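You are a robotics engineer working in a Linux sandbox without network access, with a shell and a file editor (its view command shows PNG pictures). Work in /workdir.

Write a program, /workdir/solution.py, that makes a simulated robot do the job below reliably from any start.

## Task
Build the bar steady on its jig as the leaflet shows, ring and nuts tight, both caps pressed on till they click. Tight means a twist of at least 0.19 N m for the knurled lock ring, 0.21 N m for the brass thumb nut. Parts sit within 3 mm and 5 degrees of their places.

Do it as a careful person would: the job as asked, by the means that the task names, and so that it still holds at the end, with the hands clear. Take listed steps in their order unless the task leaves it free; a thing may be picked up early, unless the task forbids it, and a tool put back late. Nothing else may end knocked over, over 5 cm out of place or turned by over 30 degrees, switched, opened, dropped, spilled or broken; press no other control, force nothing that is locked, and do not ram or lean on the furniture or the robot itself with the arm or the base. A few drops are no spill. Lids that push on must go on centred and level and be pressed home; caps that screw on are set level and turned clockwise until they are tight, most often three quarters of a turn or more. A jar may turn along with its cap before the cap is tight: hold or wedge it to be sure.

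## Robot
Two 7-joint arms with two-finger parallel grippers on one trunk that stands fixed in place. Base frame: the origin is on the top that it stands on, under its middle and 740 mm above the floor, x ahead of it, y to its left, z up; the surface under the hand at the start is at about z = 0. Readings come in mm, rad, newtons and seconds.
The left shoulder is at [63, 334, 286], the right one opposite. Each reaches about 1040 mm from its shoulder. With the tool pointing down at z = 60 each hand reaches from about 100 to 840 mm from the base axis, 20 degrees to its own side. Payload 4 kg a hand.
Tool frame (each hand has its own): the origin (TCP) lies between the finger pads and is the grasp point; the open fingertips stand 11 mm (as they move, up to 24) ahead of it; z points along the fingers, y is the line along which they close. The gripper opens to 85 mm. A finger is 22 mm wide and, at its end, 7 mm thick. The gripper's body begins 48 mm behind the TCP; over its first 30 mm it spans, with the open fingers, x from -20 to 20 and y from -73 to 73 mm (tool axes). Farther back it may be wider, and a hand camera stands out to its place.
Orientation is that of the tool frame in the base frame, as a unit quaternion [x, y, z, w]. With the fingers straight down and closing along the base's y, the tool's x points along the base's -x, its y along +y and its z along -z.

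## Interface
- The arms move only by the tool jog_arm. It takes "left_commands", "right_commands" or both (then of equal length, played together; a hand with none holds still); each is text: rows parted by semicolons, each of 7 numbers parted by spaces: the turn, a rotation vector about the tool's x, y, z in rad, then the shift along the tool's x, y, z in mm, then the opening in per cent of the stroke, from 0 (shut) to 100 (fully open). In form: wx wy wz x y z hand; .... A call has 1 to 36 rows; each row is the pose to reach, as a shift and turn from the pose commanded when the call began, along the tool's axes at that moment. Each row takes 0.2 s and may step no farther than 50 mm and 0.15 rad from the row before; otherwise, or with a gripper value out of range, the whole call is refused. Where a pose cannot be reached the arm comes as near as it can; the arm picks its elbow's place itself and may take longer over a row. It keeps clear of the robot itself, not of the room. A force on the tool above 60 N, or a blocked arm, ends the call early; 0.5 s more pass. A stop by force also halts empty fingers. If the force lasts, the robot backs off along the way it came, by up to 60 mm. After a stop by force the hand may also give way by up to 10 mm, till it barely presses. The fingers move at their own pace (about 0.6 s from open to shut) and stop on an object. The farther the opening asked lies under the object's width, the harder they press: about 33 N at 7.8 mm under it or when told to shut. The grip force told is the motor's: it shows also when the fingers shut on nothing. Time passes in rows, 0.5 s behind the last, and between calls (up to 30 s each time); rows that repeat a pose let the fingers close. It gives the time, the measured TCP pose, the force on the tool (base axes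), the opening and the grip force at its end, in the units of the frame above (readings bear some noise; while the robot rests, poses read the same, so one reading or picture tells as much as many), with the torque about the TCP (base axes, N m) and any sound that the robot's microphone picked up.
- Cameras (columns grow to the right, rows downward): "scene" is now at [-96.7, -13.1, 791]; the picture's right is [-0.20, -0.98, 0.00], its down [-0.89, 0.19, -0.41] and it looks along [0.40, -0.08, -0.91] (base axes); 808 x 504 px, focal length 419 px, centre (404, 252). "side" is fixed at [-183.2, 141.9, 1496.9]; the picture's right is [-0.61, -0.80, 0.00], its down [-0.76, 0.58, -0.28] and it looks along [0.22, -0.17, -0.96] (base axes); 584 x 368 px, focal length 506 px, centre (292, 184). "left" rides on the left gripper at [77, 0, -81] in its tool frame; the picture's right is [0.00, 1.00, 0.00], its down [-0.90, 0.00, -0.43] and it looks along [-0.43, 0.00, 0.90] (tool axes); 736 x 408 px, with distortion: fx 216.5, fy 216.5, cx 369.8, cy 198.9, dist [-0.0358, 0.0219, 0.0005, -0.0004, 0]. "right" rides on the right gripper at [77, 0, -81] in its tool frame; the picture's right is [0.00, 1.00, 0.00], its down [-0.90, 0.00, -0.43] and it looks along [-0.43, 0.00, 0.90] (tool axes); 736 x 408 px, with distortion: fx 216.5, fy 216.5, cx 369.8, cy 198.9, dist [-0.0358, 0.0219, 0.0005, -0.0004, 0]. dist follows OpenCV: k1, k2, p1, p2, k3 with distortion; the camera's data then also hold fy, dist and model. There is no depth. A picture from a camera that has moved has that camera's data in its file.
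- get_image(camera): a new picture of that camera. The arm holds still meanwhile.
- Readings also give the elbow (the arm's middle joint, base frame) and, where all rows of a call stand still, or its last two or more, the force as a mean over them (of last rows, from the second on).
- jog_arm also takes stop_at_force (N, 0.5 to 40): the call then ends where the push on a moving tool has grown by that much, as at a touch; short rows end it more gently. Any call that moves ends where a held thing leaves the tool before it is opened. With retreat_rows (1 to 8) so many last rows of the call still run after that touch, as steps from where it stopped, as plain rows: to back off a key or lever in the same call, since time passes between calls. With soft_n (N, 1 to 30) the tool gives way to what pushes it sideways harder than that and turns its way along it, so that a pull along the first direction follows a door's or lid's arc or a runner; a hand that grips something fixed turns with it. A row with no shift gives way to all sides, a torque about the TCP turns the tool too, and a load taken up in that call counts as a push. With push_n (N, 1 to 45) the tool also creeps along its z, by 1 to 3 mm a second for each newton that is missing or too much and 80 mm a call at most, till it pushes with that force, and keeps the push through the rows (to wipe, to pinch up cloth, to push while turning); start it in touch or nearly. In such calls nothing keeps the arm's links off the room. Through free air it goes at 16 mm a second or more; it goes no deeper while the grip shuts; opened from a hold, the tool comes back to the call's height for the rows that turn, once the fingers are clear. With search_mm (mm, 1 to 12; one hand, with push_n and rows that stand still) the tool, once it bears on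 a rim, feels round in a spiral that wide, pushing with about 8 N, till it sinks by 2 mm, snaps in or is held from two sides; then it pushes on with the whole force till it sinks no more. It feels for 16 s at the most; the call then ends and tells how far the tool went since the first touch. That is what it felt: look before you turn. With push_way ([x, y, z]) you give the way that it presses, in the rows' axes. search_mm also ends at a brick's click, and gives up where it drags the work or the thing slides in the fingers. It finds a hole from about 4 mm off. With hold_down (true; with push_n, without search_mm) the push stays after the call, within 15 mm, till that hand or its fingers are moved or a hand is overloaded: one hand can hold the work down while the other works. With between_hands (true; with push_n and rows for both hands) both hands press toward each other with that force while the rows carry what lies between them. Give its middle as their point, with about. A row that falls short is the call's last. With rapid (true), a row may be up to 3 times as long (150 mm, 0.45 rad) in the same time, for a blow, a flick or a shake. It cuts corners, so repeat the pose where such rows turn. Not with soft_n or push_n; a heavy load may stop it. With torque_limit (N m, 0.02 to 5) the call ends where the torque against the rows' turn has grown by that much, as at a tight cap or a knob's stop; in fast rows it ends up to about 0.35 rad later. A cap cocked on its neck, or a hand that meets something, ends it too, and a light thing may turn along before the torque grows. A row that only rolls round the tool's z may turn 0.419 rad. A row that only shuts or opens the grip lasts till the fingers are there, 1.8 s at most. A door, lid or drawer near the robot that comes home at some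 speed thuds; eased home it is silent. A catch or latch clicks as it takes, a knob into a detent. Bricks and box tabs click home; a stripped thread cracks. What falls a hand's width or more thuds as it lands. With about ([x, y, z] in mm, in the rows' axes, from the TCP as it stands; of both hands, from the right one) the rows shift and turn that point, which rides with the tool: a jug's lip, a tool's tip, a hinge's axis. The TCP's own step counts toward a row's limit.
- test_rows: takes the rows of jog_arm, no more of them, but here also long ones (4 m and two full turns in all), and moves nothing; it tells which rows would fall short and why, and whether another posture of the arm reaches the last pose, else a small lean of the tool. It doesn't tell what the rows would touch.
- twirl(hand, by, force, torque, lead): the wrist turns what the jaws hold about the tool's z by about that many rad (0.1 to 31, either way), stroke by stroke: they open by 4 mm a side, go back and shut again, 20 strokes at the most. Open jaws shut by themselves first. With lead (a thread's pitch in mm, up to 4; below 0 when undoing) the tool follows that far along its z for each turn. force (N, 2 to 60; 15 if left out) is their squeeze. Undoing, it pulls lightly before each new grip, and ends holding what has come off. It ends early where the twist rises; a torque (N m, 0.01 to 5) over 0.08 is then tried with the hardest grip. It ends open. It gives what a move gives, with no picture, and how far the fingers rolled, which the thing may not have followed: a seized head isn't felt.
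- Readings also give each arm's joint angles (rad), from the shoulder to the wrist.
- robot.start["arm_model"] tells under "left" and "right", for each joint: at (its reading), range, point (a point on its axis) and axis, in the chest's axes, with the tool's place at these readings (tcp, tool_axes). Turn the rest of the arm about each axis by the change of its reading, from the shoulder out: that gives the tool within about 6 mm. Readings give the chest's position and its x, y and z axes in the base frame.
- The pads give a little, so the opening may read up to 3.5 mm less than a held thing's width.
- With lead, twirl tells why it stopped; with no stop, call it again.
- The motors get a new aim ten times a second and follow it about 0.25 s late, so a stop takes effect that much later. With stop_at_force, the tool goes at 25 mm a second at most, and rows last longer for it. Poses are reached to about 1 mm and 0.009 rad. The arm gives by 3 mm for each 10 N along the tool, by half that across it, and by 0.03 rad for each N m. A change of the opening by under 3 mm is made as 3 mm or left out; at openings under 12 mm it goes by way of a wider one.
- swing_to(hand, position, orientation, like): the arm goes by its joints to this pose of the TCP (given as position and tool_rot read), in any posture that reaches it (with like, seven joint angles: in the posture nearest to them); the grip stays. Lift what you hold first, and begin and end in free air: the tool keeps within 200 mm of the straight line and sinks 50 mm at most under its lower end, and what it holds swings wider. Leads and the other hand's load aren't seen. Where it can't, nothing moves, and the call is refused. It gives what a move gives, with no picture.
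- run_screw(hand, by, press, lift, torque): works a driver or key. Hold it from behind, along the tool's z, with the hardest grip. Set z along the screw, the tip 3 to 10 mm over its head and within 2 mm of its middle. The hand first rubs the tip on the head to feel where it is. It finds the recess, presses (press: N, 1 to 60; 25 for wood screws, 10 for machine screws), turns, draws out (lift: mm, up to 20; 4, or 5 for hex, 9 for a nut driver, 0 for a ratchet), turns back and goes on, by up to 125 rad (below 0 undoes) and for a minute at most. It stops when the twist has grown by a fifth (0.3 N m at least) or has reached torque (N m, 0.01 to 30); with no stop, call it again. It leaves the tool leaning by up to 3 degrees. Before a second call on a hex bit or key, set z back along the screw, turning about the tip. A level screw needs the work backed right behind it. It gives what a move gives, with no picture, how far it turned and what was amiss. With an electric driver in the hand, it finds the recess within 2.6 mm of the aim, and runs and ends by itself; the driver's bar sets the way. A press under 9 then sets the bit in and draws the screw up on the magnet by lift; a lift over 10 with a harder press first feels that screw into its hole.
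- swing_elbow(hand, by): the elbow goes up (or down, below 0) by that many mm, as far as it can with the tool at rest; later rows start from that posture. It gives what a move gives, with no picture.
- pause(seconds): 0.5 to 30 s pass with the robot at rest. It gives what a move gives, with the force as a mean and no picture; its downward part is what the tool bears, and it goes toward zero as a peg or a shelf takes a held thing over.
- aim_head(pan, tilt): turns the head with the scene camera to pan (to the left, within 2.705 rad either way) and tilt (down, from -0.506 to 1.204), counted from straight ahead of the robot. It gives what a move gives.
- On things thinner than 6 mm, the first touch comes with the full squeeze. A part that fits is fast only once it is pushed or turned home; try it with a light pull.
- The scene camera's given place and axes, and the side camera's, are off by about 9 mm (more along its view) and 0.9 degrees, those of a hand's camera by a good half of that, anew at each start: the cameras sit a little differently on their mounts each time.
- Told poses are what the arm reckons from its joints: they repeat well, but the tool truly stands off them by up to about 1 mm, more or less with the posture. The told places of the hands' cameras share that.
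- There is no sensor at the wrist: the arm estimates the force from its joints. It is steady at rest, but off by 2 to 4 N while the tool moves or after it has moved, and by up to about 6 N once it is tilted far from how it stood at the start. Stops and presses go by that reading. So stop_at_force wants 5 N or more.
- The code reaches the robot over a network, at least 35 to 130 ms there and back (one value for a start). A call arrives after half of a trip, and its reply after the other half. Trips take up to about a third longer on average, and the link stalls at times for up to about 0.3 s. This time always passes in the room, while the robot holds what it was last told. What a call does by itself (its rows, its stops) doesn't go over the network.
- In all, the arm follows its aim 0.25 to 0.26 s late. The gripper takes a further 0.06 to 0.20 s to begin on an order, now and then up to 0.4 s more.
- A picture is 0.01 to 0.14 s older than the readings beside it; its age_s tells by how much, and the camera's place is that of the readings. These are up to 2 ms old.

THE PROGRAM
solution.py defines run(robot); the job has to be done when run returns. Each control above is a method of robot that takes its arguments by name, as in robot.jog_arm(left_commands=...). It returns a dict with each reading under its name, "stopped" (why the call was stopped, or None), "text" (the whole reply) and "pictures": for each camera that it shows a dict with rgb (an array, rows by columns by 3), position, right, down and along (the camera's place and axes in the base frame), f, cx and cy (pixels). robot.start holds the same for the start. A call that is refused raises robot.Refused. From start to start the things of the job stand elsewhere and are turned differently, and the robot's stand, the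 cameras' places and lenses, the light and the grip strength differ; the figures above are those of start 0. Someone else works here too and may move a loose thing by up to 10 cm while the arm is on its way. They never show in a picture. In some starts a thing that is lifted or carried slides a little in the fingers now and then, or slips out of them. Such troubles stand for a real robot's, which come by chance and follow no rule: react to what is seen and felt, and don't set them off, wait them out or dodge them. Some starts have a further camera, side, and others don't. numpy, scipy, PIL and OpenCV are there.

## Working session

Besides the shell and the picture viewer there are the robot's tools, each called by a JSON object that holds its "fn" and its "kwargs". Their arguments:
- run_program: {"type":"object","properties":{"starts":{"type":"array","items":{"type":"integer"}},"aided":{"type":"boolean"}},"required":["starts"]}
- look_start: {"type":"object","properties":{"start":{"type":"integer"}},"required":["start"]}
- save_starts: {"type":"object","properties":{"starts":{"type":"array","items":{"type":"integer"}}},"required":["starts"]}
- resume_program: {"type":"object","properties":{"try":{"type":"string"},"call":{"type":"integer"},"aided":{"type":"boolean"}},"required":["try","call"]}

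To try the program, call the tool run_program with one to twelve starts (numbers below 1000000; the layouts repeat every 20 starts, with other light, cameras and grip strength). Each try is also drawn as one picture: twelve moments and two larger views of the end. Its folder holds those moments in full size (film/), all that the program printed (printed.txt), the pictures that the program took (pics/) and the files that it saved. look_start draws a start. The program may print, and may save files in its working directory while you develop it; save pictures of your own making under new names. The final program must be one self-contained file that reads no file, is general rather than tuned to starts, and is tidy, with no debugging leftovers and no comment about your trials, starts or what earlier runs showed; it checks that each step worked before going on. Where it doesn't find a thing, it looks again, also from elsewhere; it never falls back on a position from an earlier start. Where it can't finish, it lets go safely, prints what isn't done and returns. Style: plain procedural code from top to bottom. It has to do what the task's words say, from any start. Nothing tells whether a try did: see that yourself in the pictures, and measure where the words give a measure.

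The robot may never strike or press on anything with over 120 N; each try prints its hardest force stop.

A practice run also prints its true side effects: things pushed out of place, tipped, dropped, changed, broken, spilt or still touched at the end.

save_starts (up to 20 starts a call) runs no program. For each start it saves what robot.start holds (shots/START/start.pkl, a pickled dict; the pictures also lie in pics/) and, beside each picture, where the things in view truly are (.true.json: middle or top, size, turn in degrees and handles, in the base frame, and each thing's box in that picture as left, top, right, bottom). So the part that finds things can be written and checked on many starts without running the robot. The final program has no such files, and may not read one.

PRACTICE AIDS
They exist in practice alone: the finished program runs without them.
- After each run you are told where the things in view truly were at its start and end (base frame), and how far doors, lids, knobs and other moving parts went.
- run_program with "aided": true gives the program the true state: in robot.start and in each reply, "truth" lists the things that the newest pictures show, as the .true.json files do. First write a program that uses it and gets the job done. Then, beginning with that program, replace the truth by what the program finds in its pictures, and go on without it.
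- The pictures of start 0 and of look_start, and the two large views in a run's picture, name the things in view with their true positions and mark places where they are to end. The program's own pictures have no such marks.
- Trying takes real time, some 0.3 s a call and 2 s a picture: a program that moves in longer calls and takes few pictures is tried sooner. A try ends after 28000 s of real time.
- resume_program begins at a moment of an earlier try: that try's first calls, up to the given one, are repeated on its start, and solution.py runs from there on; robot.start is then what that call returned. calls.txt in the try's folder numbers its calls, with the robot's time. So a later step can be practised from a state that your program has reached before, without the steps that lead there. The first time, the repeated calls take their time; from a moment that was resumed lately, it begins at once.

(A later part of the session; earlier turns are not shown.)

```bash
cd /workdir; sed -n 216,431p src/p3_parts.py
```

```text
            if area > 0 and not is_blind:
                cv2.fillConvexPoly(drawing, np.int32(through), 0, shift=4)
    return drawings


def cover(patches, drawings, finish):
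    """How well each of some drawings, made for every patch, accounts for the part's colour there: 1 at best,
    and 0.4 where the colours tell nothing."""
    score = sum((drawn == label).reshape(len(drawn), -1).astype(np.float32) @ (patch.evidence @ np.float32(weights))
                for patch, drawn in zip(patches, drawings) for label, weights in enumerate(finish, 1))
    return (score + 120 * len(patches)) / sum(patch.evidence[:, 0].sum() + 300 for patch in patches)


def on_edges(patches, drawings):
    """How far the lines of each of some drawings, made for every patch, lie on edges: 1 at best."""
    lines = [np.stack([drawn != np.roll(drawn, -1, axis) for axis in (1, 2)], 1).reshape(len(drawn), -1).astype(np.float32)
             for drawn in drawings]
    return sum(line @ patch.edges for patch, line in zip(patches, lines)) / (1 + sum(line.sum(1) for line in lines))


def climb(score, spread, rounds=8):
    """The values within about `spread` of zero that score best, and their score: each round varies the best so far."""
    spread = np.array(spread, float)
    values = job.chance.uniform(-1, 1, (80, len(spread))) * spread * (np.arange(80) > 0)[:, None]
    scores = score(values)
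    for k in range(1, rounds + 1):
        best = np.argsort(-scores)[:8]
        varied = np.repeat(values[best], 5, 0) + job.chance.normal(0, 0.5, (40, len(spread))) * spread * 0.02 ** (k / rounds)
        values, scores = np.vstack([values[best], varied]), np.concatenate([scores[best], score(varied)])
    return values[np.argsort(-scores)[:4]].mean(0), scores.max()


def fit_part(view, kind, pose, reach=7):
    """An upright part fitted near a pose, by its silhouette and then by its edges, and the share of those that show."""
    part = KINDS[kind]
    patch = patch_of(view, kind, pose[:3] + part.high / 2 * UP, part.size + reach + 2)

    def score(tries):
        drawings = silhouettes(patch, kind, pose[:3] + tries * [1, 1, 0], about_z(pose[3] + tries[:, 2]))
        return cover([patch], [drawings], part.finish)

    (x, y, turn), _ = climb(score, (reach, reach, 8 * bool(part.period)))
    fits = [fit_pose(view, part.outline, start, (2, 2, 1e-3, 0.3 if part.period else 1e-3), (2, 1.5, 1.5))
            for start in (pose + [x, y, 0, turn], pose)]
    return fits[bool(fits[1][1] > fits[0][1] + 0.15)]


def on_level(view, kind, pose, level):
    """The pose on another level in which a part's top shows at the same place in the picture."""
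    sight = pose[:3] + KINDS[kind].high * UP - view.place
    return pose + [*sight * (level - pose[2]) / sight[2], 0]


def find_parts(view, spots):
    """The upright parts that a picture shows on some spots of the bench, the likeliest first."""
    found, kept = [], []
    toward = np.degrees(np.arctan2(*(view.place - spots)[:, 1::-1].T))
    for kind, part in KINDS.items():
        levels = (REST_HIGH, 0.0) if kind == "link" else (0.0,)
        poses = np.column_stack([spots + np.mean(levels) * UP, toward])
        if part.period:
            sample = [("paint", np.array([8 * UP]))] if kind == "link" else part.stencil[:1]
            poses = poses[likeness(view, sample, poses) > 0.5]
            poses = (poses[:, None] + grid([0], [0], [0], np.arange(0, part.period, 7.5))).reshape(-1, 4)
        scores = likeness(view, part.stencil, poses)
        for _ in range(7):
            if not len(scores) or scores.max() < 0.65:
                break
            pose, score = best_pose(view, part.stencil, poses[[scores.argmax()]], 3, 7.5 * bool(part.period))
            if score > 0.84:
                fits = [fit_part(view, kind, on_level(view, kind, pose, level)) for level in levels]
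                fitted, share = max(fits, key=lambda fit: fit[1])
                found.append(thing_at(kind, fitted, doubt=4 * (1 - score) + 2 * max(part.share - share, 0)))
            scores[apart(poses, pose) < 30] = 0
    for thing in sorted(found, key=lambda thing: thing.doubt):
        in_sight = outside_of(view, all_clouds(kept + job.built))[pixels_of(view, waist_of(thing))]
        if thing.doubt < 0.7 and in_sight and not any(overlap(thing, better) for better in kept):
            kept.append(thing)
    return kept


def level_at(places):
    """The height of the bench or the jig's plate under some places."""
    x, y, _ = np.moveaxis(into_frame(job.jig, places), -1, 0)
    return PLATE_TOP * ((x > PLATE_X[0]) & (x < PLATE_X[1]) & (np.abs(y) < PLATE_Y[1]))


def like_the_ring(views, middles):
    """How far the edges round some places are those of the lock ring, which has the colour of the plate."""
    stencil = [("edge", ring_points(13.4, 9, 16)), ("smooth", ring_points(18.3, 9, 16)), ("edge", ring_points(27.9, 7, 24))]
    return np.mean([likeness(view, stencil, with_radius(middles, 0)) for view in views], 0)


def carve(views, kind, near):
    """The place near another where the most room shows in a part's colour from all views."""
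    steps = np.arange(-60, 61, 4)
    cells = grid(near[0] + steps, near[1] + steps, np.arange(2, 111, 4))
    if kind == "lock ring" and level_at(near):
        return cells[like_the_ring(views, cells).argmax()]
    coloured = np.ones(len(cells))
    for view in views:
        pro, con = evidence_in(view, kind)[pixels_of(view, cells)].T
        coloured *= pro + 0.3 * (1 - pro - con)
    coloured *= ramp(apart(cells, near), 150, 0) * ramp(cells[:, 2], 300, 0)
    amount = ndimage.gaussian_filter(coloured.reshape(len(steps), len(steps), -1), KINDS[kind].size / 5, mode="constant")
    core = (np.linalg.norm(cells - cells[amount.argmax()], axis=1) < KINDS[kind].size + 6) * (coloured ** 2 + 1e-9)
    return core @ cells / core.sum()


def fit_anyhow(views, kind, near, toward=None):
    """A part in the attitude that suits some views best, and how well. Its top may be known to lean `toward` a side."""
    part, middle, reach = KINDS[kind], carve(views, kind, near), 15 if kind == "link" else 7
    patches = [patch_of(view, kind, middle, part.size + 1.7 * reach) for view in views]
    finish = SHINY_ANYHOW if part.finish is SHINY else part.finish

    def score(middles, axes):
        origins = middles - part.high / 2 * axes[:, :, 2]
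        above = origins[:, 2] + (axes[:, 2] @ part.body.reshape(-1, 3).T).min(1) - level_at(middles)
        drawings = [silhouettes(patch, kind, origins, axes) for patch in patches]
        merit = (cover(patches, drawings, finish) + on_edges(patches, drawings)) / 2
        merit -= 0.01 * np.maximum(-above, 0) + 0.002 * np.clip(above, 0, 8)
        merit -= 0.01 * np.maximum(above - np.interp(apart(middles, job.jig), [35, 60], [75, 38]), 0)
        return merit if toward is None else merit + 0.05 * np.minimum(axes[:, :, 2] @ toward, 0)

    def refined(middle, axes, shift, turn, rounds=12):
        values, merit = climb(lambda tries: score(middle + tries[:, :3], about(tries[:, 3:]) @ axes),
                              [shift] * 3 + [turn] * 3, rounds)
        return merit, middle + values[:3], about(values[3:]) @ axes

    if part.period:
        headings, rolls = grid(np.arange(0, part.period, 15), [0, 60, -60] if kind == "link" else [0]).T
        starts = about_z(headings) @ about(np.multiply.outer(np.radians(rolls), [1, 0, 0]))
    else:
        headings, leans = np.vstack([grid([0], [0, 180]), grid(np.arange(0, 360, 30), [45, 90, 135])]).T
        starts = about_z(headings) @ about(np.multiply.outer(np.radians(leans), [0, 1, 0]))
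    rough = sorted((refined(middle, axes, reach, 0.25, 4) for axes in starts), key=lambda fit: -fit[0])
    _, middle, axes = max((refined(middle, axes, 0.6 * reach, 0.3) for _, middle, axes in rough[:6]), key=lambda fit: fit[0])
    twins = [about_z(turn) for turn in ARM_HEADINGS] if kind == "housing" else [np.eye(3), np.diag([1, -1, -1])]
    merit, middle, axes = max((refined(middle, axes @ twin, 4, 0.2) for twin in twins), key=lambda fit: fit[0])
    return as_thing(kind, middle, axes), merit


def as_thing(kind, middle, axes):
    """A part from its middle and its axes; one that is nearly upright or upside down is taken to be so."""
    part = KINDS[kind]
    if part.either_way and axes[2, 2] < 0:
        axes = axes * [1, -1, -1]
    if part.period:
        way = axes[:, 0] * (-1 if kind == "link" and axes[2, 0] > 0 else 1)
        lean = np.degrees(np.arcsin(-way[2])) * (kind == "link")
    else:
        way, lean = axes[:, 2], np.degrees(np.arccos(np.clip(axes[2, 2], -1, 1)))
    lean = 0.0 if lean < (4 if kind == "link" else 12) else 180.0 if lean > 160 else lean
    thing = thing_at(kind, [*middle, np.degrees(np.arctan2(way[1], way[0]))], lean)
    if kind == "link" and abs(axes[2, 1]) > axes[2, 2]:
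        thing.on_edge, thing.width = True, part.high
    thing.pose[:3] -= part.high / 2 * axes_of(thing)[:, 2]
    above = foot_of(thing) - level_at(middle)
    thing.pose[2] -= above * (above < 3)
    thing.stray, thing.examined = bool(lean or thing.pose[2] > 0.5), True
    return thing


# ---------------------------------------------------------------- holds

def holds_on(hand, thing, things, headings=None, tilts=(0,), shifts=(0,), play=PLAY):
    """The ways in which a hand can come to a part and hold it across its axis, the easiest first.

    `shifts` move the fingers off the part's middle. Tilted fingers are set a little aside, so that they reach far down
    the part while their lower corner stays clear.
    """
    waist = waist_of(thing)
    if headings is None:
        headings = thing.pose[3] + np.arange(0, 360, 180 if thing.kind == "link" or 0 < thing.lean < 180 else 15)
    headings, tilts, shifts = grid(headings, tilts, shifts).T
    axes, slant = pointing_down(headings, tilts), np.sin(np.radians(tilts))[:, None]
    aside = shifts[:, None] * about_z(headings)[:, :, 0]
    floor = foot_of(thing) - 5 * (thing.kind == "link" and thing.pose[2] > PLATE_TOP + 1)
    if thing.stray and len(job.built) > 1 and apart(waist, job.jig) < 15:
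        floor = max(floor, HOUSING_TOP - 1)
    height = np.maximum(waist[2] - 7 if thing.lean or thing.on_edge else thing.pose[2] + KINDS[thing.kind].hold,
                        floor + 1.5 + (11 - 7 * np.abs(slant)) * np.abs(slant))
    if thing.kind == "link":
        height += (aside @ axes_of(thing)[:, :1]) * axes_of(thing)[2, 0]
    places = waist * [1, 1, 0] + aside + height * UP + 7 * slant * axes[:, :, 0] - fingertip(thing.width) * axes[:, :, 2]
    joints, ok = inverse(hand, np.vstack([places, places - BACK * axes[:, :, 2]]), np.vstack([axes, axes]))
    near, far = np.split(joints, 2)
    ok = np.all(np.split(ok, 2), 0) & (np.abs(near - far).max(1) < 1.0)
    holds = []
    for k in np.flatnonzero(ok):
        path = near[k] + np.linspace(0, 1, 8)[:, None] ** 2 * (far[k] - near[k])
        gap = clearance(hand, path, hand_balls(thing.width + play), things).min()
        tried = sum(0.4 + 0.6 * (hand == old.hand and axes[k, :, 0] @ old.axes[:, 0] > 0) for old in job.failed
                    if np.linalg.norm(places[k] - old.place) < 30 and np.abs(np.diag(axes[k].T @ old.axes)).min() > 0.88)
        cost = (abs(tilts[k]) / 10 + (tilts[k] < 0) + 4 * ramp(gap, 20, 0) + 2 * ramp(abs(near[k, 5]), 0.25, 0.05)
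                + 0.2 * abs(near[k, 6] - joints_now(hand)[6]) + 2 * ramp(abs(near[k, 6]), 2.4, 3)
                + 3 * ramp(abs(near[k, 0]), 1.6, 2.4) + abs(shifts[k]) / 15 + 8 * tried)
        if gap > 0:
            holds.append(SimpleNamespace(hand=hand, place=places[k], axes=axes[k], heading=headings[k], tilt=tilts[k],
                                         shift=shifts[k], grasp=(hand, tilts[k], shifts[k]), play=play, joints=near[k],
                                         cost=cost))
    return sorted(holds, key=lambda hold: hold.cost)


def righting(hold, thing):
    """How a change of the tool's tilt can bring a held part nearest to upright in a way in which it rests.

    Returns the tilt at which to set it down, the lean that it then has, and its heading from the tool's.
    """
    turn = wrapped(thing.pose[3] - hold.heading) if thing.lean < 180 else 180.0 * (hold.tilt >= 0)
    for lean in (0, 90, 180):
        tilt = hold.tilt + (thing.lean - lean) * (1 if abs(turn) < 90 else -1)
        if TILT_RANGE[0] - 17 <= tilt <= TILT_RANGE[1] + 17:
            return np.clip(tilt, *TILT_RANGE), lean, turn
```

```bash
cd /workdir; cat src/p5_look.py
```

```text
# ---------------------------------------------------------------- looking

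BENCH = np.stack(np.meshgrid(np.arange(*BENCH_X, 4), np.arange(*BENCH_Y, 4), 0, indexing="ij"), -1)[:, :, 0]


def roomy(hand, places, axes, margin):
    """Which of some tool poses the hand can take with room to spare."""
    joints, ok = inverse(hand, places, axes)
    return ok & (clearance(hand, joints, hand_balls(STROKE), things_balls()) > margin)


def parking_place(hand):
    """A pose on an arm's own side, as far from the jig and the other arm as the room allows."""
    bearings, radii = np.meshgrid(np.arange(-165, 166, 15), [250, 360])
    places, axes = round_base(hand, bearings.ravel(), radii.reshape(-1, 1), 400), pointing_down(bearings.ravel())
    sectors = ndimage.label(roomy(hand, places, axes, 30).reshape(radii.shape))[0].ravel()
    if not sectors.any():
        raise Trouble(f"there is no room to put the {hand} arm away")
    bearing = np.degrees(joints_now(hand)[0]) * job.arms[hand].axes[0, 2]
    near = sectors[np.where(sectors > 0, np.abs(bearings.ravel() - bearing), np.inf).argmin()]
    away = sum(np.linalg.norm(places - place, axis=1) for place in (job.jig[:3], job.arms[other(hand)].points[0]))
    best = np.where(sectors == near, away, 0).argmax()
    return places[best], axes[best]


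def park(hand):
    if not job.parked[hand]:
        job.parking[hand] = job.parking.get(hand) or parking_place(hand)
        swing(hand, *job.parking[hand])
        job.parked[hand], job.idle[hand] = True, arm_now(hand)


def go(hand, place, axes):
    """Brings a hand to a pose, with the other arm out of its way."""
    park(other(hand))
    job.parked[hand] = False
    swing(hand, place, axes)


def own_hand(hand):
    """Clouds of points that outline the fingers and the palm of a hand."""
    half, tip = width_now(hand) / 2, fingertip(width_now(hand))
    finger = np.vstack([grid([-12, 12], [half - 1, half + 9], [tip + 1, tip - 38]),
                        grid([-14, 14], [half + 18], [tip - 38])])
    knuckle = np.vstack([grid([-15, 15], [half - 1, half + 18], [tip - 34]),
                         grid([-20, 20], [0, 0.46 * half + 52], [-52])])
    clouds = [finger, knuckle, finger * [1, -1, 1], knuckle * [1, -1, 1], grid([-22, 22], [-45, 45], [-42, -52])]
    return [cloud @ axes_now(hand).T + place_now(hand) for cloud in clouds]


def picture(camera):
    view = view_of(job.robot.get_image(camera=camera)["pictures"][camera], job.fix[camera])
    add_plain_layers(view)
    return without(view, own_hand(camera)) if camera in HANDS else view


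def bench_spots():
    return from_frame(job.jig, BENCH.reshape(-1, 3))


def leaflet_cloud():
    layers = [grid(np.linspace(z * np.tan(LEAFLET_LEAN), LEAFLET_DEEP, 6), np.linspace(-1, 1, 9) * LEAFLET_HALF, [z])
              for z in np.linspace(0, LEAFLET_HIGH, 6)]
    return from_frame(on_pose(job.jig, job.leaflet), np.vstack(layers))


def in_colour(view):
    """Adds to a view its colour layers, where the robot and the leaflet leave it clear, where the bench lies open,
    and which spots of the bench it shows."""
    bodies = np.vstack([MAST[:-5]] + [arm_now(hand)[:23] for hand in HANDS]) - [0, 0, 0, 6]
    view.clear = outside_of(view, [leaflet_cloud(), *as_clouds(bodies)])
    plate = ~outside_of(view, [from_frame(job.jig, grid(PLATE_X, PLATE_Y, [0, PLATE_TOP]))]) & view.free
    view.built = ~outside_of(view, all_clouds(job.built))
    view.open = view.clear & ~plate & ~view.built
    view.range = min(2.7 * view.f, max(1.6 * view.place[2], 260))
    pixel = pixels_of(view, bench_spots() + 8 * UP)
    view.shown = view.open[pixel] & (np.linalg.norm(bench_spots() - view.place, axis=1) < view.range)
    green = view.shown & (view.layers["green"][pixel] > 0.5)
    add_colour_layers(view, np.median(view.rgb[pixel][green] if green.sum() > 50 else view.rgb.reshape(-1, 3), 0))
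    return view


def look(camera):
    """Takes a picture, and brings what is known of the bench and its loose parts up to date with it."""
    view = in_colour(picture(camera))
    shown, pixel = view.shown.reshape(BENCH.shape[:2]), pixels_of(view, bench_spots() + 8 * UP)
    near = view.open[pixel] & (np.linalg.norm(bench_spots() - view.place, axis=1) < 1.3 * view.range)
    near, taken = near.reshape(shown.shape), (near & (view.layers["not bench"][pixel] > 0.45)).reshape(shown.shape)
    spots = bench_spots()[(ndimage.maximum_filter(near, 7) & ndimage.maximum_filter(taken, 11)).ravel()]
    view.found = find_parts(view, spots[level_at(spots) == 0])

    def is_outdated(thing):
        in_view = (view.open[pixels_of(view, as_clouds(balls_of(thing)).reshape(-1, 3))].all()
                   and np.linalg.norm(thing.pose[:3] - view.place) < 0.9 * view.range)
        return in_view or any(overlap(thing, new) or (new.kind == thing.kind and apart(new.pose, thing.pose) < 35)
                              for new in view.found)

    job.loose = view.found + [thing for thing in job.loose if not is_outdated(thing)]
    job.bare[shown], job.unseen[ndimage.minimum_filter(shown, 9)] = ~taken[shown], False
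    return view


def outlooks(hand, target, count, tilts, distances, margin):
    """Tool poses, as unlike each other as can be, from which a hand's camera sees a place."""
    headings, tilts, distances = grid(np.arange(0, 360, 30), tilts, distances).T
    axes = pointing_down(headings, tilts)
    places = target - 25 * axes[:, :, 0] - distances[:, None] * axes[:, :, 2]
    rolls = inverse(hand, places, axes)[0][:, 6]
    ok = np.flatnonzero(roomy(hand, places, axes, margin) & (np.abs(rolls) < 2.6))
    traits = np.column_stack([axes[:, :2, 1], tilts / 50, distances / 130])
    chosen = list(ok[:1])
    while len(chosen) < min(count, len(ok)):
        chosen.append(ok[np.linalg.norm(traits[ok, None] - traits[chosen], axis=2).min(1).argmax()])
    return [(hand, places[k], axes[k]) for k in sorted(chosen, key=lambda k: rolls[k])]


def outlooks_on(target, count):
    """Close outlooks on a place from several sides, for the hand that gets the widest round of them."""
    def merit(poses):
        sides = np.array([axes[:, 1] for _, _, axes in poses])
        return sides.var(0).sum() + 0.15 * (not job.parked[poses[0][0]]) if poses else -1

    for tilts, distances in (([-25, -5], [75]), ([-25, -5, 20, 40], [75, 140])):
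        poses = max((outlooks(hand, target, count, tilts, distances, 20) for hand in HANDS), key=merit)
        if len(poses) == count:
            break
    return poses


def unexplained(view, kind):
    """A view without the known things that might be taken for a part."""
    alike = [thing for thing in job.built if KINDS[thing.kind].colour == KINDS[kind].colour and thing.kind != "bearing"]
    marks = as_clouds(balls_at(job.jig, JIG_MARKS.get(KINDS[kind].colour, np.zeros((0, 4)))))
    return without(view, [*all_clouds(job.loose + alike), *marks, leaflet_cloud()])


def suspects_in(view, kind, near):
    """The places, the nearest first, where a picture shows about as much of a part's colour as the part has."""
    spots, size = bench_spots(), KINDS[kind].size
    spots[:, 2] = level_at(spots) + 8
    coloured = evidence_in(unexplained(view, kind), kind)[pixels_of(view, spots)][:, 0] > 0.5
    coloured &= np.linalg.norm(spots - view.place, axis=1) < 1.3 * view.range
    blobs = ndimage.label(ndimage.maximum_filter(coloured.reshape(BENCH.shape[:2]), 3))[0].ravel() * coloured
    areas = 16 * np.bincount(blobs) / size ** 2
    places = [spots[blobs == k].mean(0) for k in np.flatnonzero((areas > 0.25) & (areas < 8)) if k]
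    if kind == "lock ring":
        spots = spots[spots[:, 2] > PLATE_TOP]
        alike = like_the_ring([view], spots)
        places += [spots[alike.argmax()]] * bool(alike.max() > 0.72)
    return sorted(places, key=lambda place: apart(place, near))


def examine(kind, place, toward=None):
    """Looks at a place from several sides. Returns the part that lies there, however it lies, or None."""
    views = []
    for hand, tool_place, axes in outlooks_on(place, 3):
        with suppress(Trouble):
            go(hand, tool_place, axes)
            views.append(unexplained(in_colour(picture(hand)), kind))
    thing, merit = fit_anyhow(views, kind, place, toward) if views else (None, 0)
    trace("examine", kind, near=place, pose=thing.pose if thing else 0, lean=thing.lean if thing else 0, merit=merit)
    return thing if merit > 0.38 else None


def next_part(camera, kind, known, near):
    """Looks for one more part of a kind than those at the places `known`; one that was dropped may lie anyhow."""
    view = look(camera)
    for thing in sorted(view.found, key=lambda thing: apart(thing.pose, near)):
        if thing.kind == kind and all(apart(thing.pose, place) > 20 for place in known):
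            return thing
    for place in suspects_in(view, kind, near)[:3] if kind in job.dropped else []:
        if all(apart(place, old) > 25 for old in job.examined):
            job.examined.append(place)
            thing = examine(kind, place)
            if thing:
                job.loose.append(thing)
                return thing


def look_from_above(kind, known, near):
    """Looks the bench over with the scene camera, both arms being out of the way."""
    found = []
    for pan in (-1.0, 1.0, 0.0):
        for hand in HANDS:
            park(hand)
        noted(job.robot.aim_head(pan=pan, tilt=1.15))
        found.append(next_part("scene", kind, known, near))
        if found[-1] and kind in job.dropped:
            break
    return next(filter(None, found), None)


def look_round(kind, place):
    """Looks for a part that was lost at a place: first from close by, then from above."""
    known, job.examined = [thing.pose for thing in job.loose if thing.kind == kind], []
    for hand, tool_place, axes in outlooks_on(place * [1, 1, 0] + 70 * UP, 2):
        with suppress(Trouble):
            go(hand, tool_place, axes)
            thing = next_part(hand, kind, known, place)
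            if thing:
                return thing
    return look_from_above(kind, known, place)


def look_for(kind):
    """Looks from above, and then with the hands wherever the bench has not been seen, till a part of a kind shows."""
    job.unseen, job.examined = np.ones(BENCH.shape[:2], bool), []
    look_from_above(kind, [], job.jig)
    bearings, radii, turns = grid(np.arange(-160, 161, 20), [210, 330, 450, 570], [0, 180]).T
    axes, poses, spots = pointing_down(bearings + turns), [], bench_spots()
    for hand in HANDS:
        places = round_base(hand, bearings, radii[:, None], 230)
        poses += [(hand, places[k], axes[k]) for k in np.flatnonzero(roomy(hand, places, axes, 30))]
    in_sight = np.array([(np.abs((spots - place) @ turn[:, :2] - [30, 0]) < [130, 230]).all(1) for _, place, turn in poses])
    likely = ramp(apart(spots, job.jig), 700, 300) * (room_gap(with_radius(spots + 40 * UP, 0)) > 10)
    for _ in range(18):
        if any(thing.kind == kind for thing in job.loose):
            return
        best = (in_sight @ (likely * (job.unseen.ravel() + 0.03))).argmax()
        likely[in_sight[best]] *= 0.4
        with suppress(Trouble):
            go(*poses[best])
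            next_part(poses[best][0], kind, [], poses[best][1])
    job.dropped.add(kind)
    raise Trouble(f"no {kind} is to be seen", 5)


def find_workplace():
    """Finds the jig and the leaflet with the scene camera."""
    for pan in (None, 0.0, 0.5, -0.5, 1.0, -1.0):
        if pan is not None:
            noted(job.robot.aim_head(pan=pan, tilt=1.1))
        view = picture("scene")
        jig, score = find_jig(view)
        if score > 0.6:
            job.leaflet, job.jig = find_leaflet(view, jig)[0], jig * [1, 1, 0, 1]
            return
    raise Trouble("the jig is not to be seen")


def calibrate():
    """Measures on the jig how each camera sits on its mount, and where the jig stands."""
    fits = []
    for hand in HANDS:
        park(other(hand))
        views, poses = [], []
        for _, place, axes in outlooks(hand, job.jig[:3], 5, [-20, 0, 20], [130, 210], 35):
            with suppress(Trouble):
                go(hand, place, axes)
                view = picture(hand)
                pose, score = find_jig(view, job.jig)
                if score > 0.5:
                    views.append(view)
                    poses.append(pose)
        if views:
            job.fix[hand], pose, share = fit_camera(views, poses)
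            fits.append((len(views) * share, pose))
    if not fits:
        raise Trouble("neither hand's camera gets to see the jig")
    job.jig = max(fits, key=lambda fit: fit[0])[1]
    for hand in HANDS:
        park(hand)
    view = picture("scene")
    pose, score = find_jig(view, job.jig)
    if score > 0.6:
        job.fix["scene"] = fit_camera([view], [pose], job.jig)[0]
```

```bash
cd /workdir; cat src/p6_fetch.py
```

```text
# ---------------------------------------------------------------- fetching
# `job.held` is the part in the fingers, in the tool's frame. `job.low` is a hand that is down among the things,
# with the place that it came from. `job.astray` is the place where a part was last had before a mishap.

def note_hold(hold, thing):
    hand, balls = hold.hand, balls_of(thing)
    tilt, lean, turn = righting(hold, thing)
    balls[:, :3] = (balls[:, :3] - place_now(hand)) @ axes_now(hand)
    job.held = SimpleNamespace(kind=thing.kind, width=thing.width, on_edge=thing.on_edge, hand=hand, grasp=hold.grasp,
                               origin=(thing.pose[:3] - place_now(hand)) @ axes_now(hand), balls=balls,
                               axes=axes_now(hand).T @ axes_of(thing), tilt=tilt, lean=lean, turn=turn)
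    job.held.origin[1] = 0
    forget(thing)


def held_pose():
    """The pose of the held part while it is upright."""
    hand = job.held.hand
    return np.array([*place_now(hand) + axes_now(hand) @ job.held.origin, heading_of(axes_now(hand)) + job.held.turn])


def has_hold(hand, width):
    return -3.5 < width_now(hand) - width < 2


def be_sure_of_hold():
    if not has_hold(job.held.hand, job.held.width):
        raise Trouble(f"the {job.held.kind} slipped out of the fingers")


def let_go(hand, play):
    set_opening(hand, width_now(hand) + play)
    job.held = None


def draw_back(place=None):
    """Takes the hand that is low back to where it came from, or to a place on the way there."""
    hand, came_from = job.low
    for _ in range(3):
        if not move(hand, came_from if place is None else place, axes_now(hand))["stopped"] or job.held:
            break
    if job.held:
        be_sure_of_hold()
    job.low = None


def feel_to(hand, place, axes):
    """Moves the tool to a place, or until it bears on something; returns how far it stays from the place."""
    left = np.linalg.norm(place - place_now(hand))
    while True:
        stopped = move(hand, place, axes, step=5, stop_at_force=7)["stopped"]
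        before, left = left, np.linalg.norm(place - place_now(hand))
        if not stopped or left < 1.5 or before - left < 1.5 or "left the tool" in stopped:
            return left


def shift_in_fingers(view, kind, pose, way, across, least, most):
    """How far along a way from a pose a held part sits, and how well the edges bear that out."""
    outline, turn = KINDS[kind].outline, about_z(pose[3])
    start = sharpest(view, outline, turn, pose[:3] + np.arange(least, most, 0.5)[:, None] * way)
    (along, _), share = fit_outline(outline, lambda trial: [(view, turn, start + trial @ [way, across])],
                                    (0, 0), (2, 1), (2, 1.5))
    return (start - pose[:3]) @ way + along, share


def seen_again(hand, thing):
    """A part as a hand's camera shows it now: found near its place, or else fitted to the edges there."""
    view = look(hand)
    forget(thing)
    alike = [new for new in view.found if new.kind == thing.kind and apart(new.pose, thing.pose) < 40]
    if alike:
        return min(alike, key=lambda new: apart(new.pose, thing.pose))
    pose, share = fit_part(view, thing.kind, thing.pose)
    new = thing_at(thing.kind, pose, doubt=0.7)
    if share < 0.85 * KINDS[thing.kind].share or any(overlap(new, found) for found in view.found):
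        if thing.kind in job.dropped:
            job.loose += filter(None, [examine(thing.kind, waist_of(thing))])
        raise Trouble(f"the {thing.kind} is not where it was seen")
    job.loose.append(new)
    return new


def come_close(hold, thing):
    """Brings a hand before a part and looks at it from there. Returns the hold and the part as now seen."""
    for _ in range(3):
        go(hold.hand, hold.place - BACK * hold.axes[:, 2], hold.axes)
        if thing.stray:
            return hold, thing
        new, period = seen_again(hold.hand, thing), KINDS[thing.kind].period
        turn = wrapped(new.pose[3] - thing.pose[3], period) if period else 0
        holds = holds_on(hold.hand, new, things_balls(new), [hold.heading + turn], [hold.tilt], [hold.shift], hold.play)
        if not holds:
            raise Trouble(f"there is no room to take the {thing.kind} from this side")
        if np.linalg.norm(holds[0].place - hold.place) < 15 and abs(turn) < 10:
            return holds[0], new
        hold, thing = holds[0], new
    raise Trouble(f"the {thing.kind} does not stay where it is seen")


def is_upside_down(hold, thing):
    """Feels whether a part's narrow end is on top."""
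    part = KINDS[thing.kind]
    if feel_to(hold.hand, hold.place + (part.high - part.boss + 0.5 - part.hold) * UP, hold.axes) > 1.5:
        return False
    set_opening(hold.hand, 0)
    width = width_now(hold.hand)
    set_opening(hold.hand, part.width + hold.play)
    trace("top", thing.kind, width=width)
    return 0.4 * part.width < width < part.width - 4


def close_on(hold, thing, exact):
    """Feels down to a part and shuts the fingers on it. Returns the part as it sits there, or None if they miss it."""
    hand, kind = hold.hand, thing.kind
    leeway = 8 if thing.stray else 3
    if any(feel_to(hand, hold.place - short * hold.axes[:, 2], hold.axes) > leeway for short in (6, 0)):
        return None
    set_opening(hand, 0)
    if thing.stray or not has_hold(hand, thing.width):
        return thing if abs(width_now(hand) - thing.width) < 3.5 else None
    if (hold.tilt or hold.shift) and not exact:
        return thing
    ahead, across, _ = about_z(hold.heading).T
    pose = thing.pose + [*across * (across @ (place_now(hand) - thing.pose[:3])), 0]
    shift, share = shift_in_fingers(picture(hand), kind, pose, ahead, across, -8, 8)
    trace("grip", kind, shift=shift, share=share)
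    return thing_at(kind, pose + [*shift * ahead, 0]) if abs(shift) < 3.5 else None


def pick_up(hold, thing, exact):
    hand, kind, part = hold.hand, thing.kind, KINDS[thing.kind]
    job.failed.append(hold)
    hold, thing = come_close(hold, thing)
    set_opening(hand, thing.width + hold.play)
    if not can_move(hand, hold.place, hold.axes):
        raise Trouble(f"the {hand} hand does not reach the {kind}")
    back = -hold.axes[:, 2]
    move(hand, hold.place + 75 * back, hold.axes)
    job.low = hand, hold.place + BACK * back
    if kind in job.dropped and part.boss and not (hold.tilt or hold.shift or thing.lean) and is_upside_down(hold, thing):
        thing.pose[2], thing.lean, thing.stray = thing.pose[2] + part.high, 180.0, True
        raise Trouble(f"the {kind} lies upside down")
    gripped = close_on(hold, thing, exact)
    if gripped is None:
        set_opening(hand, thing.width + hold.play)
        draw_back()
        if thing.stray:
            forget(thing)
            job.astray = waist_of(thing)
        else:
            look(hand)
        raise Trouble(f"the fingers did not close on the middle of the {kind}")
    job.failed.pop()
    forget(thing)
    note_hold(hold, gripped)
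    if kind == "link" and thing.pose[2] == REST_HIGH:
        job.rest = np.vstack([job.rest, balls_of(thing) - [0, 0, 8, 0]])
    draw_back(with_room(hand, hold.place + min(LIFT / back[2], BACK) * back, job.low[1], hold.axes))


def ways_to_take(thing, shift=0):
    """The holds on a part; where it is hemmed in, also off its middle and with the fingers opened less."""
    for shifts, play in ((np.unique([0, shift]), PLAY), (LINK_SHIFTS if thing.kind == "link" else (0, -6, 6), PLAY / 2)):
        holds = [hold for hand in HANDS for hold in holds_on(hand, thing, things_balls(thing), None, TILTS, shifts, play)]
        if holds:
            break
    return holds


def way_out(thing):
    """A short free way along the bench to where a part can be taken, and a hold in which shut fingers cover it."""
    things, top = things_balls(thing), points_of(thing, KINDS[thing.kind].body)[..., 2].max()
    fixed = np.vstack([things, MAST, *(job.idle[hand][:7] for hand in HANDS)])
    headings, tilts = grid(np.arange(0, 360, 30), [0, 30, -30]).T
    axes = pointing_down(headings, tilts)
    places = waist_of(thing) * [1, 1, 0] + top * UP - fingertip(0) * axes[:, :, 2]
    for far, heading in grid([25, 50, 80], np.arange(0, 360, 30)):
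        way = far * about_z(heading)[:, 0]
        balls = balls_of(thing) + np.linspace(0, 1, 8)[:, None, None] * [*way, 0]
        gaps = np.minimum(gap_between(balls, fixed), room_gap(balls).min(1))
        if gaps.min() < min(gaps[0], 0) - 1.5 or not ways_to_take(thing_at(thing.kind, thing.pose + [*way, 0], thing.lean)):
            continue
        for k, hand in product(np.argsort(np.abs(tilts), kind="stable"), HANDS):
            path = places[k] + np.array([0 * way, way / 2, way, 40 * UP, BACK * UP, way + BACK * UP])
            joints, ok = inverse(hand, path, np.tile(axes[k], (6, 1, 1)))
            if ok.all() and np.ptp(joints, axis=0).max() < 1.2 and clearance(hand, joints, hand_balls(0), things).min() > 0:
                return way, SimpleNamespace(hand=hand, place=places[k], axes=axes[k])
    raise Trouble(f"neither hand can take the {thing.kind} where it lies", 3)


def drag_out(thing):
    """Draws a part out of a nook, with the shut fingers pressed on its top."""
    forget(thing)
    way, hold = way_out(thing)
    hand, height = hold.hand, KINDS[thing.kind].high
    go(hand, hold.place + BACK * UP, hold.axes)
    set_opening(hand, 0)
    job.low, job.astray = (hand, hold.place + way + BACK * UP), waist_of(thing) + way
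    feel_to(hand, hold.place - 0.7 * height * UP, hold.axes)
    jog(hand, rows_to(hand, place_now(hand) + way, hold.axes, 4, 0), push_n=5, push_way=(-UP @ hold.axes).tolist())
    draw_back()
    set_opening(hand, STROKE)
    raise Trouble(f"the {thing.kind} had to be drawn out of a nook", 2)


def free_spot(grasps):
    """Where on the bare bench the held part can be set down: the part as it will lie, and the hold there.

    One of some grasps (hand, tilt, shift) has to be possible on it there, or a hold that brings it nearer to upright.
    """
    held, part, things = job.held, KINDS[job.held.kind], things_balls()
    room = 4 * ndimage.distance_transform_edt(np.pad(ndimage.median_filter(job.bare, 3), 1))[1:-1, 1:-1]
    spots, rooms = from_frame(job.jig, BENCH[::6, ::6].reshape(-1, 3)), room[::6, ::6].ravel()
    reach = np.max([np.abs(apart(spots, job.arms[hand].points[0]) - 460) for hand in (held.hand, grasps[0][0])], 0)
    merit = (np.minimum(rooms - part.size, 70) - 0.4 * np.maximum(reach - 120, 0)
             - 0.03 * apart(spots, job.jig) - 0.05 * apart(spots, place_now(held.hand)))

    def has_room(thing):
        balls = balls_of(thing)
        cells = np.clip((into_frame(job.jig, balls[:, :3]) - BENCH[0, 0])[:, :2] / 4, 0, np.array(room.shape) - 1)
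        return (room[tuple(cells.astype(int).T)] > balls[:, 3] + 12).all() and gap_between(balls, things) > 15

    def is_handy(thing):
        if thing.lean:
            return any(righting(hold, thing)[1] < thing.lean for hold in ways_to_take(thing))
        return any(holds_on(hand, thing, things, None, [tilt], [shift]) for hand, tilt, shift in grasps)

    merit -= 30 * (apart(spots, place_now(held.hand)) < 60)
    spots = spots[[k for k in np.argsort(-merit) if rooms[k] > part.width / 2 + 20]]
    for _ in range(80):
        if not len(spots):
            break
        standing = thing_at(held.kind, [*spots[0], 0])
        for hold in holds_on(held.hand, standing, things, np.arange(0, 360, 30), [held.tilt]):
            thing = thing_at(held.kind, [*spots[0], hold.heading + held.turn], held.lean)
            thing.pose[:3] += spots[0] - [*waist_of(thing)[:2], foot_of(thing)]
            if has_room(thing) and is_handy(thing):
                return thing, hold
        spots = spots[apart(spots, spots[0]) > 30]
    raise Trouble(f"there is no free spot for the {held.kind}")


def set_down(grasps):
    """Sets the held part on a free spot of the bench, as upright as the wrist can turn it."""
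    held, hand, part = job.held, job.held.hand, KINDS[job.held.kind]
    thing, hold = free_spot(grasps)
    body, waist = ((points @ held.axes.T + held.origin) @ hold.axes.T
                   for points in (part.body, (part.boss + part.high) / 2 * UP))
    place, back = (waist_of(thing) - waist) * [1, 1, 0] - body[..., 2].min() * UP, -hold.axes[:, 2]
    go(hand, with_room(hand, place + min(LIFT / back[2], BACK) * back, place + BACK * back, hold.axes), hold.axes)
    job.low = hand, place + BACK * back
    move(hand, place + 25 * UP, hold.axes)
    be_sure_of_hold()
    feel_to(hand, place - 5 * UP, hold.axes)
    let_go(hand, PLAY * (1 + held.on_edge))
    if held.on_edge:
        for nudge in (12 * UP, (PLAY + 12) * hold.axes[:, 1]):
            move(hand, place_now(hand) + nudge, hold.axes, step=8)
    draw_back()
    if thing.lean:
        job.astray = waist_of(thing)
        thing = examine(thing.kind, waist_of(thing), axes_of(thing)[:, 2])
        if not thing:
            raise Trouble(f"the {held.kind} did not stay where it was laid")
    job.loose, job.astray = job.loose + [thing], None


def fetch(kind, seat, placings):
    """Ends with a part of a kind held in a way that suits one of the holds `placings` at its seat.

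    A part that can't be taken so where it lies is first carried to a free spot, and stood up by quarter turns.
    """
    period, grasps, best = KINDS[kind].period, list(dict.fromkeys(hold.grasp for hold in placings)), placings[0]

    def cost(hold, thing):
        if thing.stray:
            tilt, lean, _ = righting(hold, thing)
            return hold.cost + lean / 4 + abs(tilt) / 15, False
        suits = [placing.cost for placing in placings if placing.grasp == hold.grasp
                 and (period < 360 or abs(wrapped(placing.heading - seat[3] - hold.heading + thing.pose[3])) < 5)]
        detour = best.cost + 6 + abs(best.tilt) / 7 + abs(best.shift) / 15
        return hold.cost + 2 * thing.doubt + min(suits + [detour]), bool(suits)

    for _ in range(10):
        if not any(thing.kind == kind for thing in job.loose):
            look_for(kind)
        choice = [thing for thing in job.loose if thing.kind == kind]
        choice = [thing for thing in choice if thing.stray] or choice
        options = [(*cost(hold, thing), hold, thing) for thing in choice for hold in ways_to_take(thing, best.shift)]
        _, suits, hold, thing = min(options, key=lambda option: option[0], default=(0, False, None, choice[0]))
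        if not thing.examined and (hold is None or kind in job.dropped and not KINDS[kind].either_way):
            forget(thing)
            job.loose += filter(None, [examine(kind, waist_of(thing))])
        elif hold is None:
            drag_out(thing)
        else:
            pick_up(hold, thing, suits)
            if suits:
                return
            set_down(grasps)
    raise Trouble(f"no hand gets a hold on the {kind} that suits its place", 3)
```

```bash
cd /workdir; cat src/p7_fit.py src/p8_run.py
```

```text
# ---------------------------------------------------------------- putting parts on

def step_of(kind, place, heading, entry, seat, lead=0.0, share=0.0):
    """A part's final pose on the jig, the height at which its foot meets the work and at which it is let go, its
    thread's lead, and the least share of its outline that shows once it is on (0: it is out of sight)."""
    return SimpleNamespace(kind=kind, pose=np.array([*place, heading], float), entry=entry, seat=seat, lead=lead,
                           share=share, clicks=kind.endswith("cap"), in_bore=kind in ("bearing", "spacer"))


STEPS = [
    step_of("sleeve", 12 * UP, 0, 34, 12, share=0.4),
    step_of("housing", 12 * UP, 0, 82, 12, share=0.5),
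    step_of("bearing", 20 * UP, 0, 82, 57),
    step_of("spacer", 32 * UP, 0, 82, 57),
    step_of("bearing", 44 * UP, 0, 82, 57, share=0.45),
    step_of("lock ring", 57 * UP, 0, 82, 61, lead=1.5, share=0.55),
    *[step_of("link", about_z(turn) @ (STUD + PILLAR) / 2 + 22 * UP, turn + 90, 36, 22, share=0.7) for turn in ARM_HEADINGS],
    *[step_of("nut", about_z(turn) @ STUD + 30 * UP, 0, 36, 36, lead=1.25, share=0.55) for turn in ARM_HEADINGS],
    step_of("red cap", NIPPLE + 30 * UP, 0, 38, 30, share=0.3),
    step_of("yellow cap", 74 * UP, 0, 82, 74, share=0.55),
]


def place_of(step, jig, height=None):
    """A step's final pose, or the one at a height over it. Parts on the housing follow its turn between the pins."""
    pose = np.array([*step.pose[:2], step.pose[2] if height is None else height, step.pose[3]])
    return on_pose(jig, on_pose(np.array([0, 0, 0, job.housing_turn]), pose))


def placings_for(step):
    """The holds in which a step's part can be put on, the easiest first. All have the same tilt and shift, and these
    are 0 unless there is little room for that."""
    seated = thing_at(step.kind, place_of(step, job.jig, step.seat))
    things = things_balls(*(thing for thing in job.loose if thing.stray and thing.kind == step.kind))
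    holds = []
    for tilt, shift in product(TILTS[:1 if step.in_bore else None], LINK_SHIFTS[:3] if step.kind == "link" else [0]):
        found = [hold for hand in HANDS for hold in holds_on(hand, seated, things, None, [tilt], [shift], 12)]
        holds += [hold for hold in found if not step.lead or with_stroke(hold, found) >= 30]
        if any(hold.cost < 10 for hold in holds):
            break
    if not holds:
        raise Trouble(f"no hand gets to the place of the {step.kind}", PATIENCE)
    holds.sort(key=lambda hold: hold.cost)
    return [hold for hold in holds if hold.grasp[1:] == holds[0].grasp[1:]]


def with_stroke(hold, holds):
    """Notes and returns how far a hand can turn clockwise from a hold; a short stroke makes the hold dearer."""
    hold.stroke, last = -15, hold
    while last and hold.stroke < 165:
        hold.stroke += 15
        last = next((then for then in holds if then.hand == hold.hand and abs(wrapped(last.heading - 15 - then.heading)) < 1
                     and np.abs(then.joints - last.joints).max() < 0.6 and abs(then.joints[6]) < 2.75), None)
    hold.cost += (165 - hold.stroke) / 20
    return hold.stroke


def jig_in(view, thing):
    """The jig's pose as a hand's picture shows it round what is built and round one more part."""
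    bare = without(view, all_clouds(job.built + [thing]))
    jig, share = fit_pose(bare, jig_outline(), job.jig, (2, 2, 2, 0.5), (3, 2, 1.5))
    return jig if share > 0.4 else job.jig


def measure(hand):
    """Measures in one picture how far the held part has slid in the fingers; returns the jig's pose in that picture."""
    view = picture(hand)
    slide, share = shift_in_fingers(view, job.held.kind, held_pose(), -UP, axes_now(hand)[:, 1], -3, 12)
    if share > 0.35 and abs(slide) > 1.2:
        job.held.origin -= slide * axes_now(hand)[2]
    jig = jig_in(view, thing_at(job.held.kind, held_pose()))
    trace("measure", job.held.kind, slide=slide, share=share, jig=jig - job.jig)
    return jig


def tool_for(hold, seat, height):
    """The tool's place and axes, much as in a hold, that bring the held part over its seat with its foot at a height."""
    period = KINDS[job.held.kind].period
    turn = wrapped(seat[3] - hold.heading - job.held.turn, period) if period else 0
    axes = pointing_down(hold.heading + turn, hold.tilt)
    return np.array([*seat[:2], height]) - axes @ job.held.origin, axes


def push(hold, force, **extras):
    return jog(hold.hand, [[0] * 6] * 3, push_n=force, push_way=(-hold.axes[2]).tolist(), **extras)


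def put_on(step, hold):
    """Brings the held part over its place and lowers it to its seat, feeling for the way in where it meets a rim."""
    hand, kind, period = hold.hand, step.kind, KINDS[step.kind].period

    def is_home():
        trace("touch", kind, miss=held_pose()[:3] - seat[:3], sounds=job.sounds)
        be_sure_of_hold()
        return "snap" in job.sounds if step.clicks else held_pose()[2] < seat[2] + 2.5 and apart(held_pose(), seat) < 5

    seat = place_of(step, job.jig, step.seat)
    go(hand, with_room(hand, tool_for(hold, seat, step.entry + 25)[0], hold.place + BACK * UP, hold.axes), hold.axes)
    job.low = hand, hold.place + BACK * UP
    for turn in (0, 2.5, -2.5) if period == 360 else (0, 0):
        move(hand, *tool_for(hold, seat, step.entry + 17), step=25)
        be_sure_of_hold()
        seat, job.sounds = place_of(step, measure(hand), step.seat) + [0, 0, 0, turn], ""
        move(hand, *tool_for(hold, seat, step.entry + 5))
        be_sure_of_hold()
        if feel_to(hand, *tool_for(hold, seat, seat[2] - 5)) < 1.5 and step.lead:
            raise Trouble(f"the {kind} does not meet its thread", 2)
        if is_home():
            return
        on_pins = period == 360 and held_pose()[2] < seat[2] + 9 and held_pose()[2] > seat[2] + 4.5
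        for extras in ({},) if on_pins else ({}, {"search_mm": 4}):
            push(hold, 16 if step.clicks else 11, **extras)
            if is_home():
                return
        move(hand, place_now(hand) + (step.entry + 8 - held_pose()[2]) * UP, axes_now(hand), step=10)
    job.failed.append(hold)
    raise Trouble(f"the {kind} does not go on", 2)


def reach_for(step, hold, grip):
    """Brings the fingers to a part that is at its place already, as if they had just put it there."""
    hand, part = hold.hand, KINDS[step.kind]
    go(hand, hold.place + BACK * UP, hold.axes)
    set_opening(hand, part.width + hold.play)
    job.low = hand, hold.place + BACK * UP
    feel_to(hand, hold.place, hold.axes)
    if grip:
        set_opening(hand, 0)
        note_hold(hold, thing_at(step.kind, place_of(step, job.jig, step.seat)))
        be_sure_of_hold()


def turn_about(hold, pivot, angle, sink=0.0, parts=1, rows=1):
    """Turns the tool clockwise about the vertical through a point of its own frame while it sinks, in parts of some
    rows or more. Returns the twists that it reads after the parts."""
    down, rows = -hold.axes[2], max(int(abs(angle) / parts / (0.145 if hold.tilt else 0.41)) + 1, rows)
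    shares = np.linspace(0, 1 / parts, rows + 1)[1:, None]
    path = np.hstack([shares * angle * down, shares * sink * down + pivot - about(shares * angle * down) @ pivot])
    return np.array([jog(hold.hand, path)[hold.hand + "_moment"][2] for _ in range(parts)])


def screw_on(step, hold):
    """Runs the held part down its thread stroke by stroke, and then tightens it with slow strokes in which the
    fingers slip on it with their hardest grip. The twist is told from that of the open fingers on their way back."""
    hand, stroke, travel = hold.hand, np.radians(hold.stroke), step.seat - step.pose[2]
    aside = (place_of(step, job.jig)[:3] - hold.place) * [1, 1, 0]
    middle, pivot = np.array([*held_pose()[:2], place_now(hand)[2]]) - aside, aside @ hold.axes
    sink, parts = step.lead * stroke / (2 * np.pi), round(hold.stroke / 20)
    job.astray = place_of(step, job.jig)[:3]

    def grip_anew(depth, parts):
        let_go(hand, 11)
        free = turn_about(hold, pivot, -stroke, parts=parts)
        move(hand, middle - min(depth, travel) * UP, hold.axes)
        set_opening(hand, 0)
        if not has_hold(hand, KINDS[step.kind].width):
            let_go(hand, PLAY)
            raise Trouble(f"the {step.kind} is gone from its thread", 2)
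        return free.mean()

    for depth in np.arange(0, travel + 0.6 * step.lead, sink):
        if depth:
            grip_anew(depth, 1)
        turn_about(hold, pivot, stroke, sink * (depth < travel))
    twists = []
    while len(twists) < 96:
        free = grip_anew(travel, parts)
        twists += list(turn_about(hold, pivot, stroke, parts=parts, rows=9) - free)
        grip = job.now[hand + "_finger_force"]
        trace("twist", step.kind, twist=np.mean(twists[-parts:]), grip=grip)
        needed = 16 if min(np.mean(twists[-8:]), np.mean(twists[-16:])) > 0.33 else 32 if grip > 28 else 48
        if len(twists) >= needed and np.mean(twists[-needed:]) > 0.003 * grip:
            job.astray = None
            return
    let_go(hand, 11)
    raise Trouble(f"the {step.kind} does not get tight", 4)


def tamp(step, hold):
    """Feels whether a part let go in the housing's bore has gone down below its rim; takes one that sticks again."""
    hand = hold.hand
    move(hand, place_now(hand) + 24 * UP, axes_now(hand))
    set_opening(hand, 36)
    rim = np.array([*place_now(hand)[:2], HOUSING_TOP + fingertip(36)])
    feel_to(hand, rim - 3 * UP, axes_now(hand))
    trace("tamp", step.kind, miss=place_now(hand)[2] - rim[2])
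    if place_now(hand)[2] > rim[2] + 2.5:
        draw_back()
        reach_for(step, hold, True)
        raise Trouble(f"the {step.kind} sticks in the housing's mouth", 2)


def is_at_place(thing, step, above):
    """Whether a part stands at its step's place, at most so much too high."""
    wanted, period = place_of(step, job.jig), KINDS[step.kind].period
    return (not thing.lean and apart(thing.pose, wanted) < 4 and thing.pose[2] < wanted[2] + above
            and (not period or abs(wrapped(thing.pose[3] - wanted[3], period)) < 4))


def check(step, hand):
    """Looks at a part that has been put on, in doubt from several sides, and notes it as built."""
    view, part = picture(hand), KINDS[step.kind]
    jig = jig_in(view, thing_at(step.kind, place_of(step, job.jig)))
    wanted = place_of(step, jig)
    pose, share = fit_pose(view, part.outline, wanted, (2, 2, 2, 2 if part.period else 1e-3), (2, 2, 1.5))
    trace("check", step.kind, miss=pose - wanted, share=share)
    if step.share and (share < step.share or apart(pose, wanted) > 2.5 or pose[2] > wanted[2] + 2):
        thing = examine(step.kind, wanted[:3] + part.high / 2 * UP)
        if not thing or not is_at_place(thing, step, 3.5):
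            job.astray = wanted[:3]
            raise Trouble(f"the {step.kind} does not sit right", 2)
    elif step.kind == "housing":
        job.housing_turn = np.clip(pose[3] - jig[3], -1.5, 1.5)
    job.built.append(thing_at(step.kind, place_of(step, job.jig)))


def has_got_on(step):
    """After a mishap: looks for the part, and tells whether it has come to rest at its place."""
    place, job.astray = job.astray, None
    job.dropped.add(step.kind)
    thing = look_round(step.kind, place)
    if thing is None:
        return step.in_bore and apart(place, job.jig) < 15
    if step.clicks or not is_at_place(thing, step, step.seat - step.pose[2] + 3.5):
        return False
    forget(thing)
    return True


def do_step(step):
    placings, seat = placings_for(step), place_of(step, job.jig, step.seat)
    if job.astray is not None and has_got_on(step):
        hold = placings[0]
        reach_for(step, hold, bool(step.lead))
    else:
        fetch(step.kind, seat, placings)
        period = KINDS[step.kind].period
        hold = next((hold for hold in placings_for(step) if hold.grasp == job.held.grasp
                     and (not period or abs(wrapped(hold.heading + job.held.turn - seat[3], period)) < 10)), None)
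        if hold is None:
            raise Trouble(f"the {step.kind} is not held as its place needs")
        put_on(step, hold)
    if step.lead:
        screw_on(step, hold)
    let_go(hold.hand, 11)
    if step.in_bore:
        tamp(step, hold)
    draw_back(place_now(hold.hand) + 70 * UP)
    check(step, hold.hand)


# ---------------------------------------------------------------- the job

def begin(robot):
    start = robot.start
    chest, chest_axes = np.array(start["chest position"], float), np.array(start["chest axes"], float)
    vars(job).update(
        robot=robot, now=start, sounds="", chance=np.random.default_rng(0), arms={}, parking={}, housing_turn=0.0,
        loose=[], built=[], failed=[], dropped=set(), examined=[], rest=np.zeros((0, 4)), held=None, low=None,
        astray=None, bare=np.zeros(BENCH.shape[:2], bool), unseen=np.ones(BENCH.shape[:2], bool),
        parked=dict.fromkeys(HANDS, False), opening=dict.fromkeys(HANDS, STROKE),
        fix=dict.fromkeys(HANDS + ("scene",), np.zeros(7)))
    for hand in HANDS:
        model = {name: np.array(value, float) for name, value in start["arm_model"][hand].items()}
        job.arms[hand] = SimpleNamespace(at=model["at"], range=model["range"], points=model["point"] @ chest_axes + chest,
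                                         axes=model["axis"] @ chest_axes, tcp=model["tcp"] @ chest_axes + chest,
                                         tool_axes=(model["tool_axes"] @ chest_axes).T)
    job.idle = {hand: arm_now(hand) for hand in HANDS}


def clear_up():
    """After a mishap: draws the hand back from the work, and sets down what it still holds."""
    if job.held and not has_hold(job.held.hand, job.held.width):
        job.astray = held_pose()[:3]
        let_go(job.held.hand, job.held.width)
    if job.low:
        draw_back()
    if job.held:
        set_down([job.held.grasp, (job.held.hand, 0, 0)])


def with_retries(step):
    patience = PATIENCE
    while True:
        try:
            clear_up()
            return do_step(step)
        except Trouble as trouble:
            patience -= trouble.weight
            if patience <= 0:
                raise
            print(f"{trouble}; trying again")


def run(robot):
    begin(robot)
    try:
        find_workplace()
        calibrate()
        for step in STEPS:
            with_retries(step)
    except (Trouble, robot.Refused) as trouble:
        print(f"Stopped: {trouble}. Not done:", ", ".join(step.kind for step in STEPS[len(job.built):]))
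    for hand in HANDS * hasattr(job, "jig"):
        with suppress(Trouble, robot.Refused):
            clear_up()
            park(hand)
```

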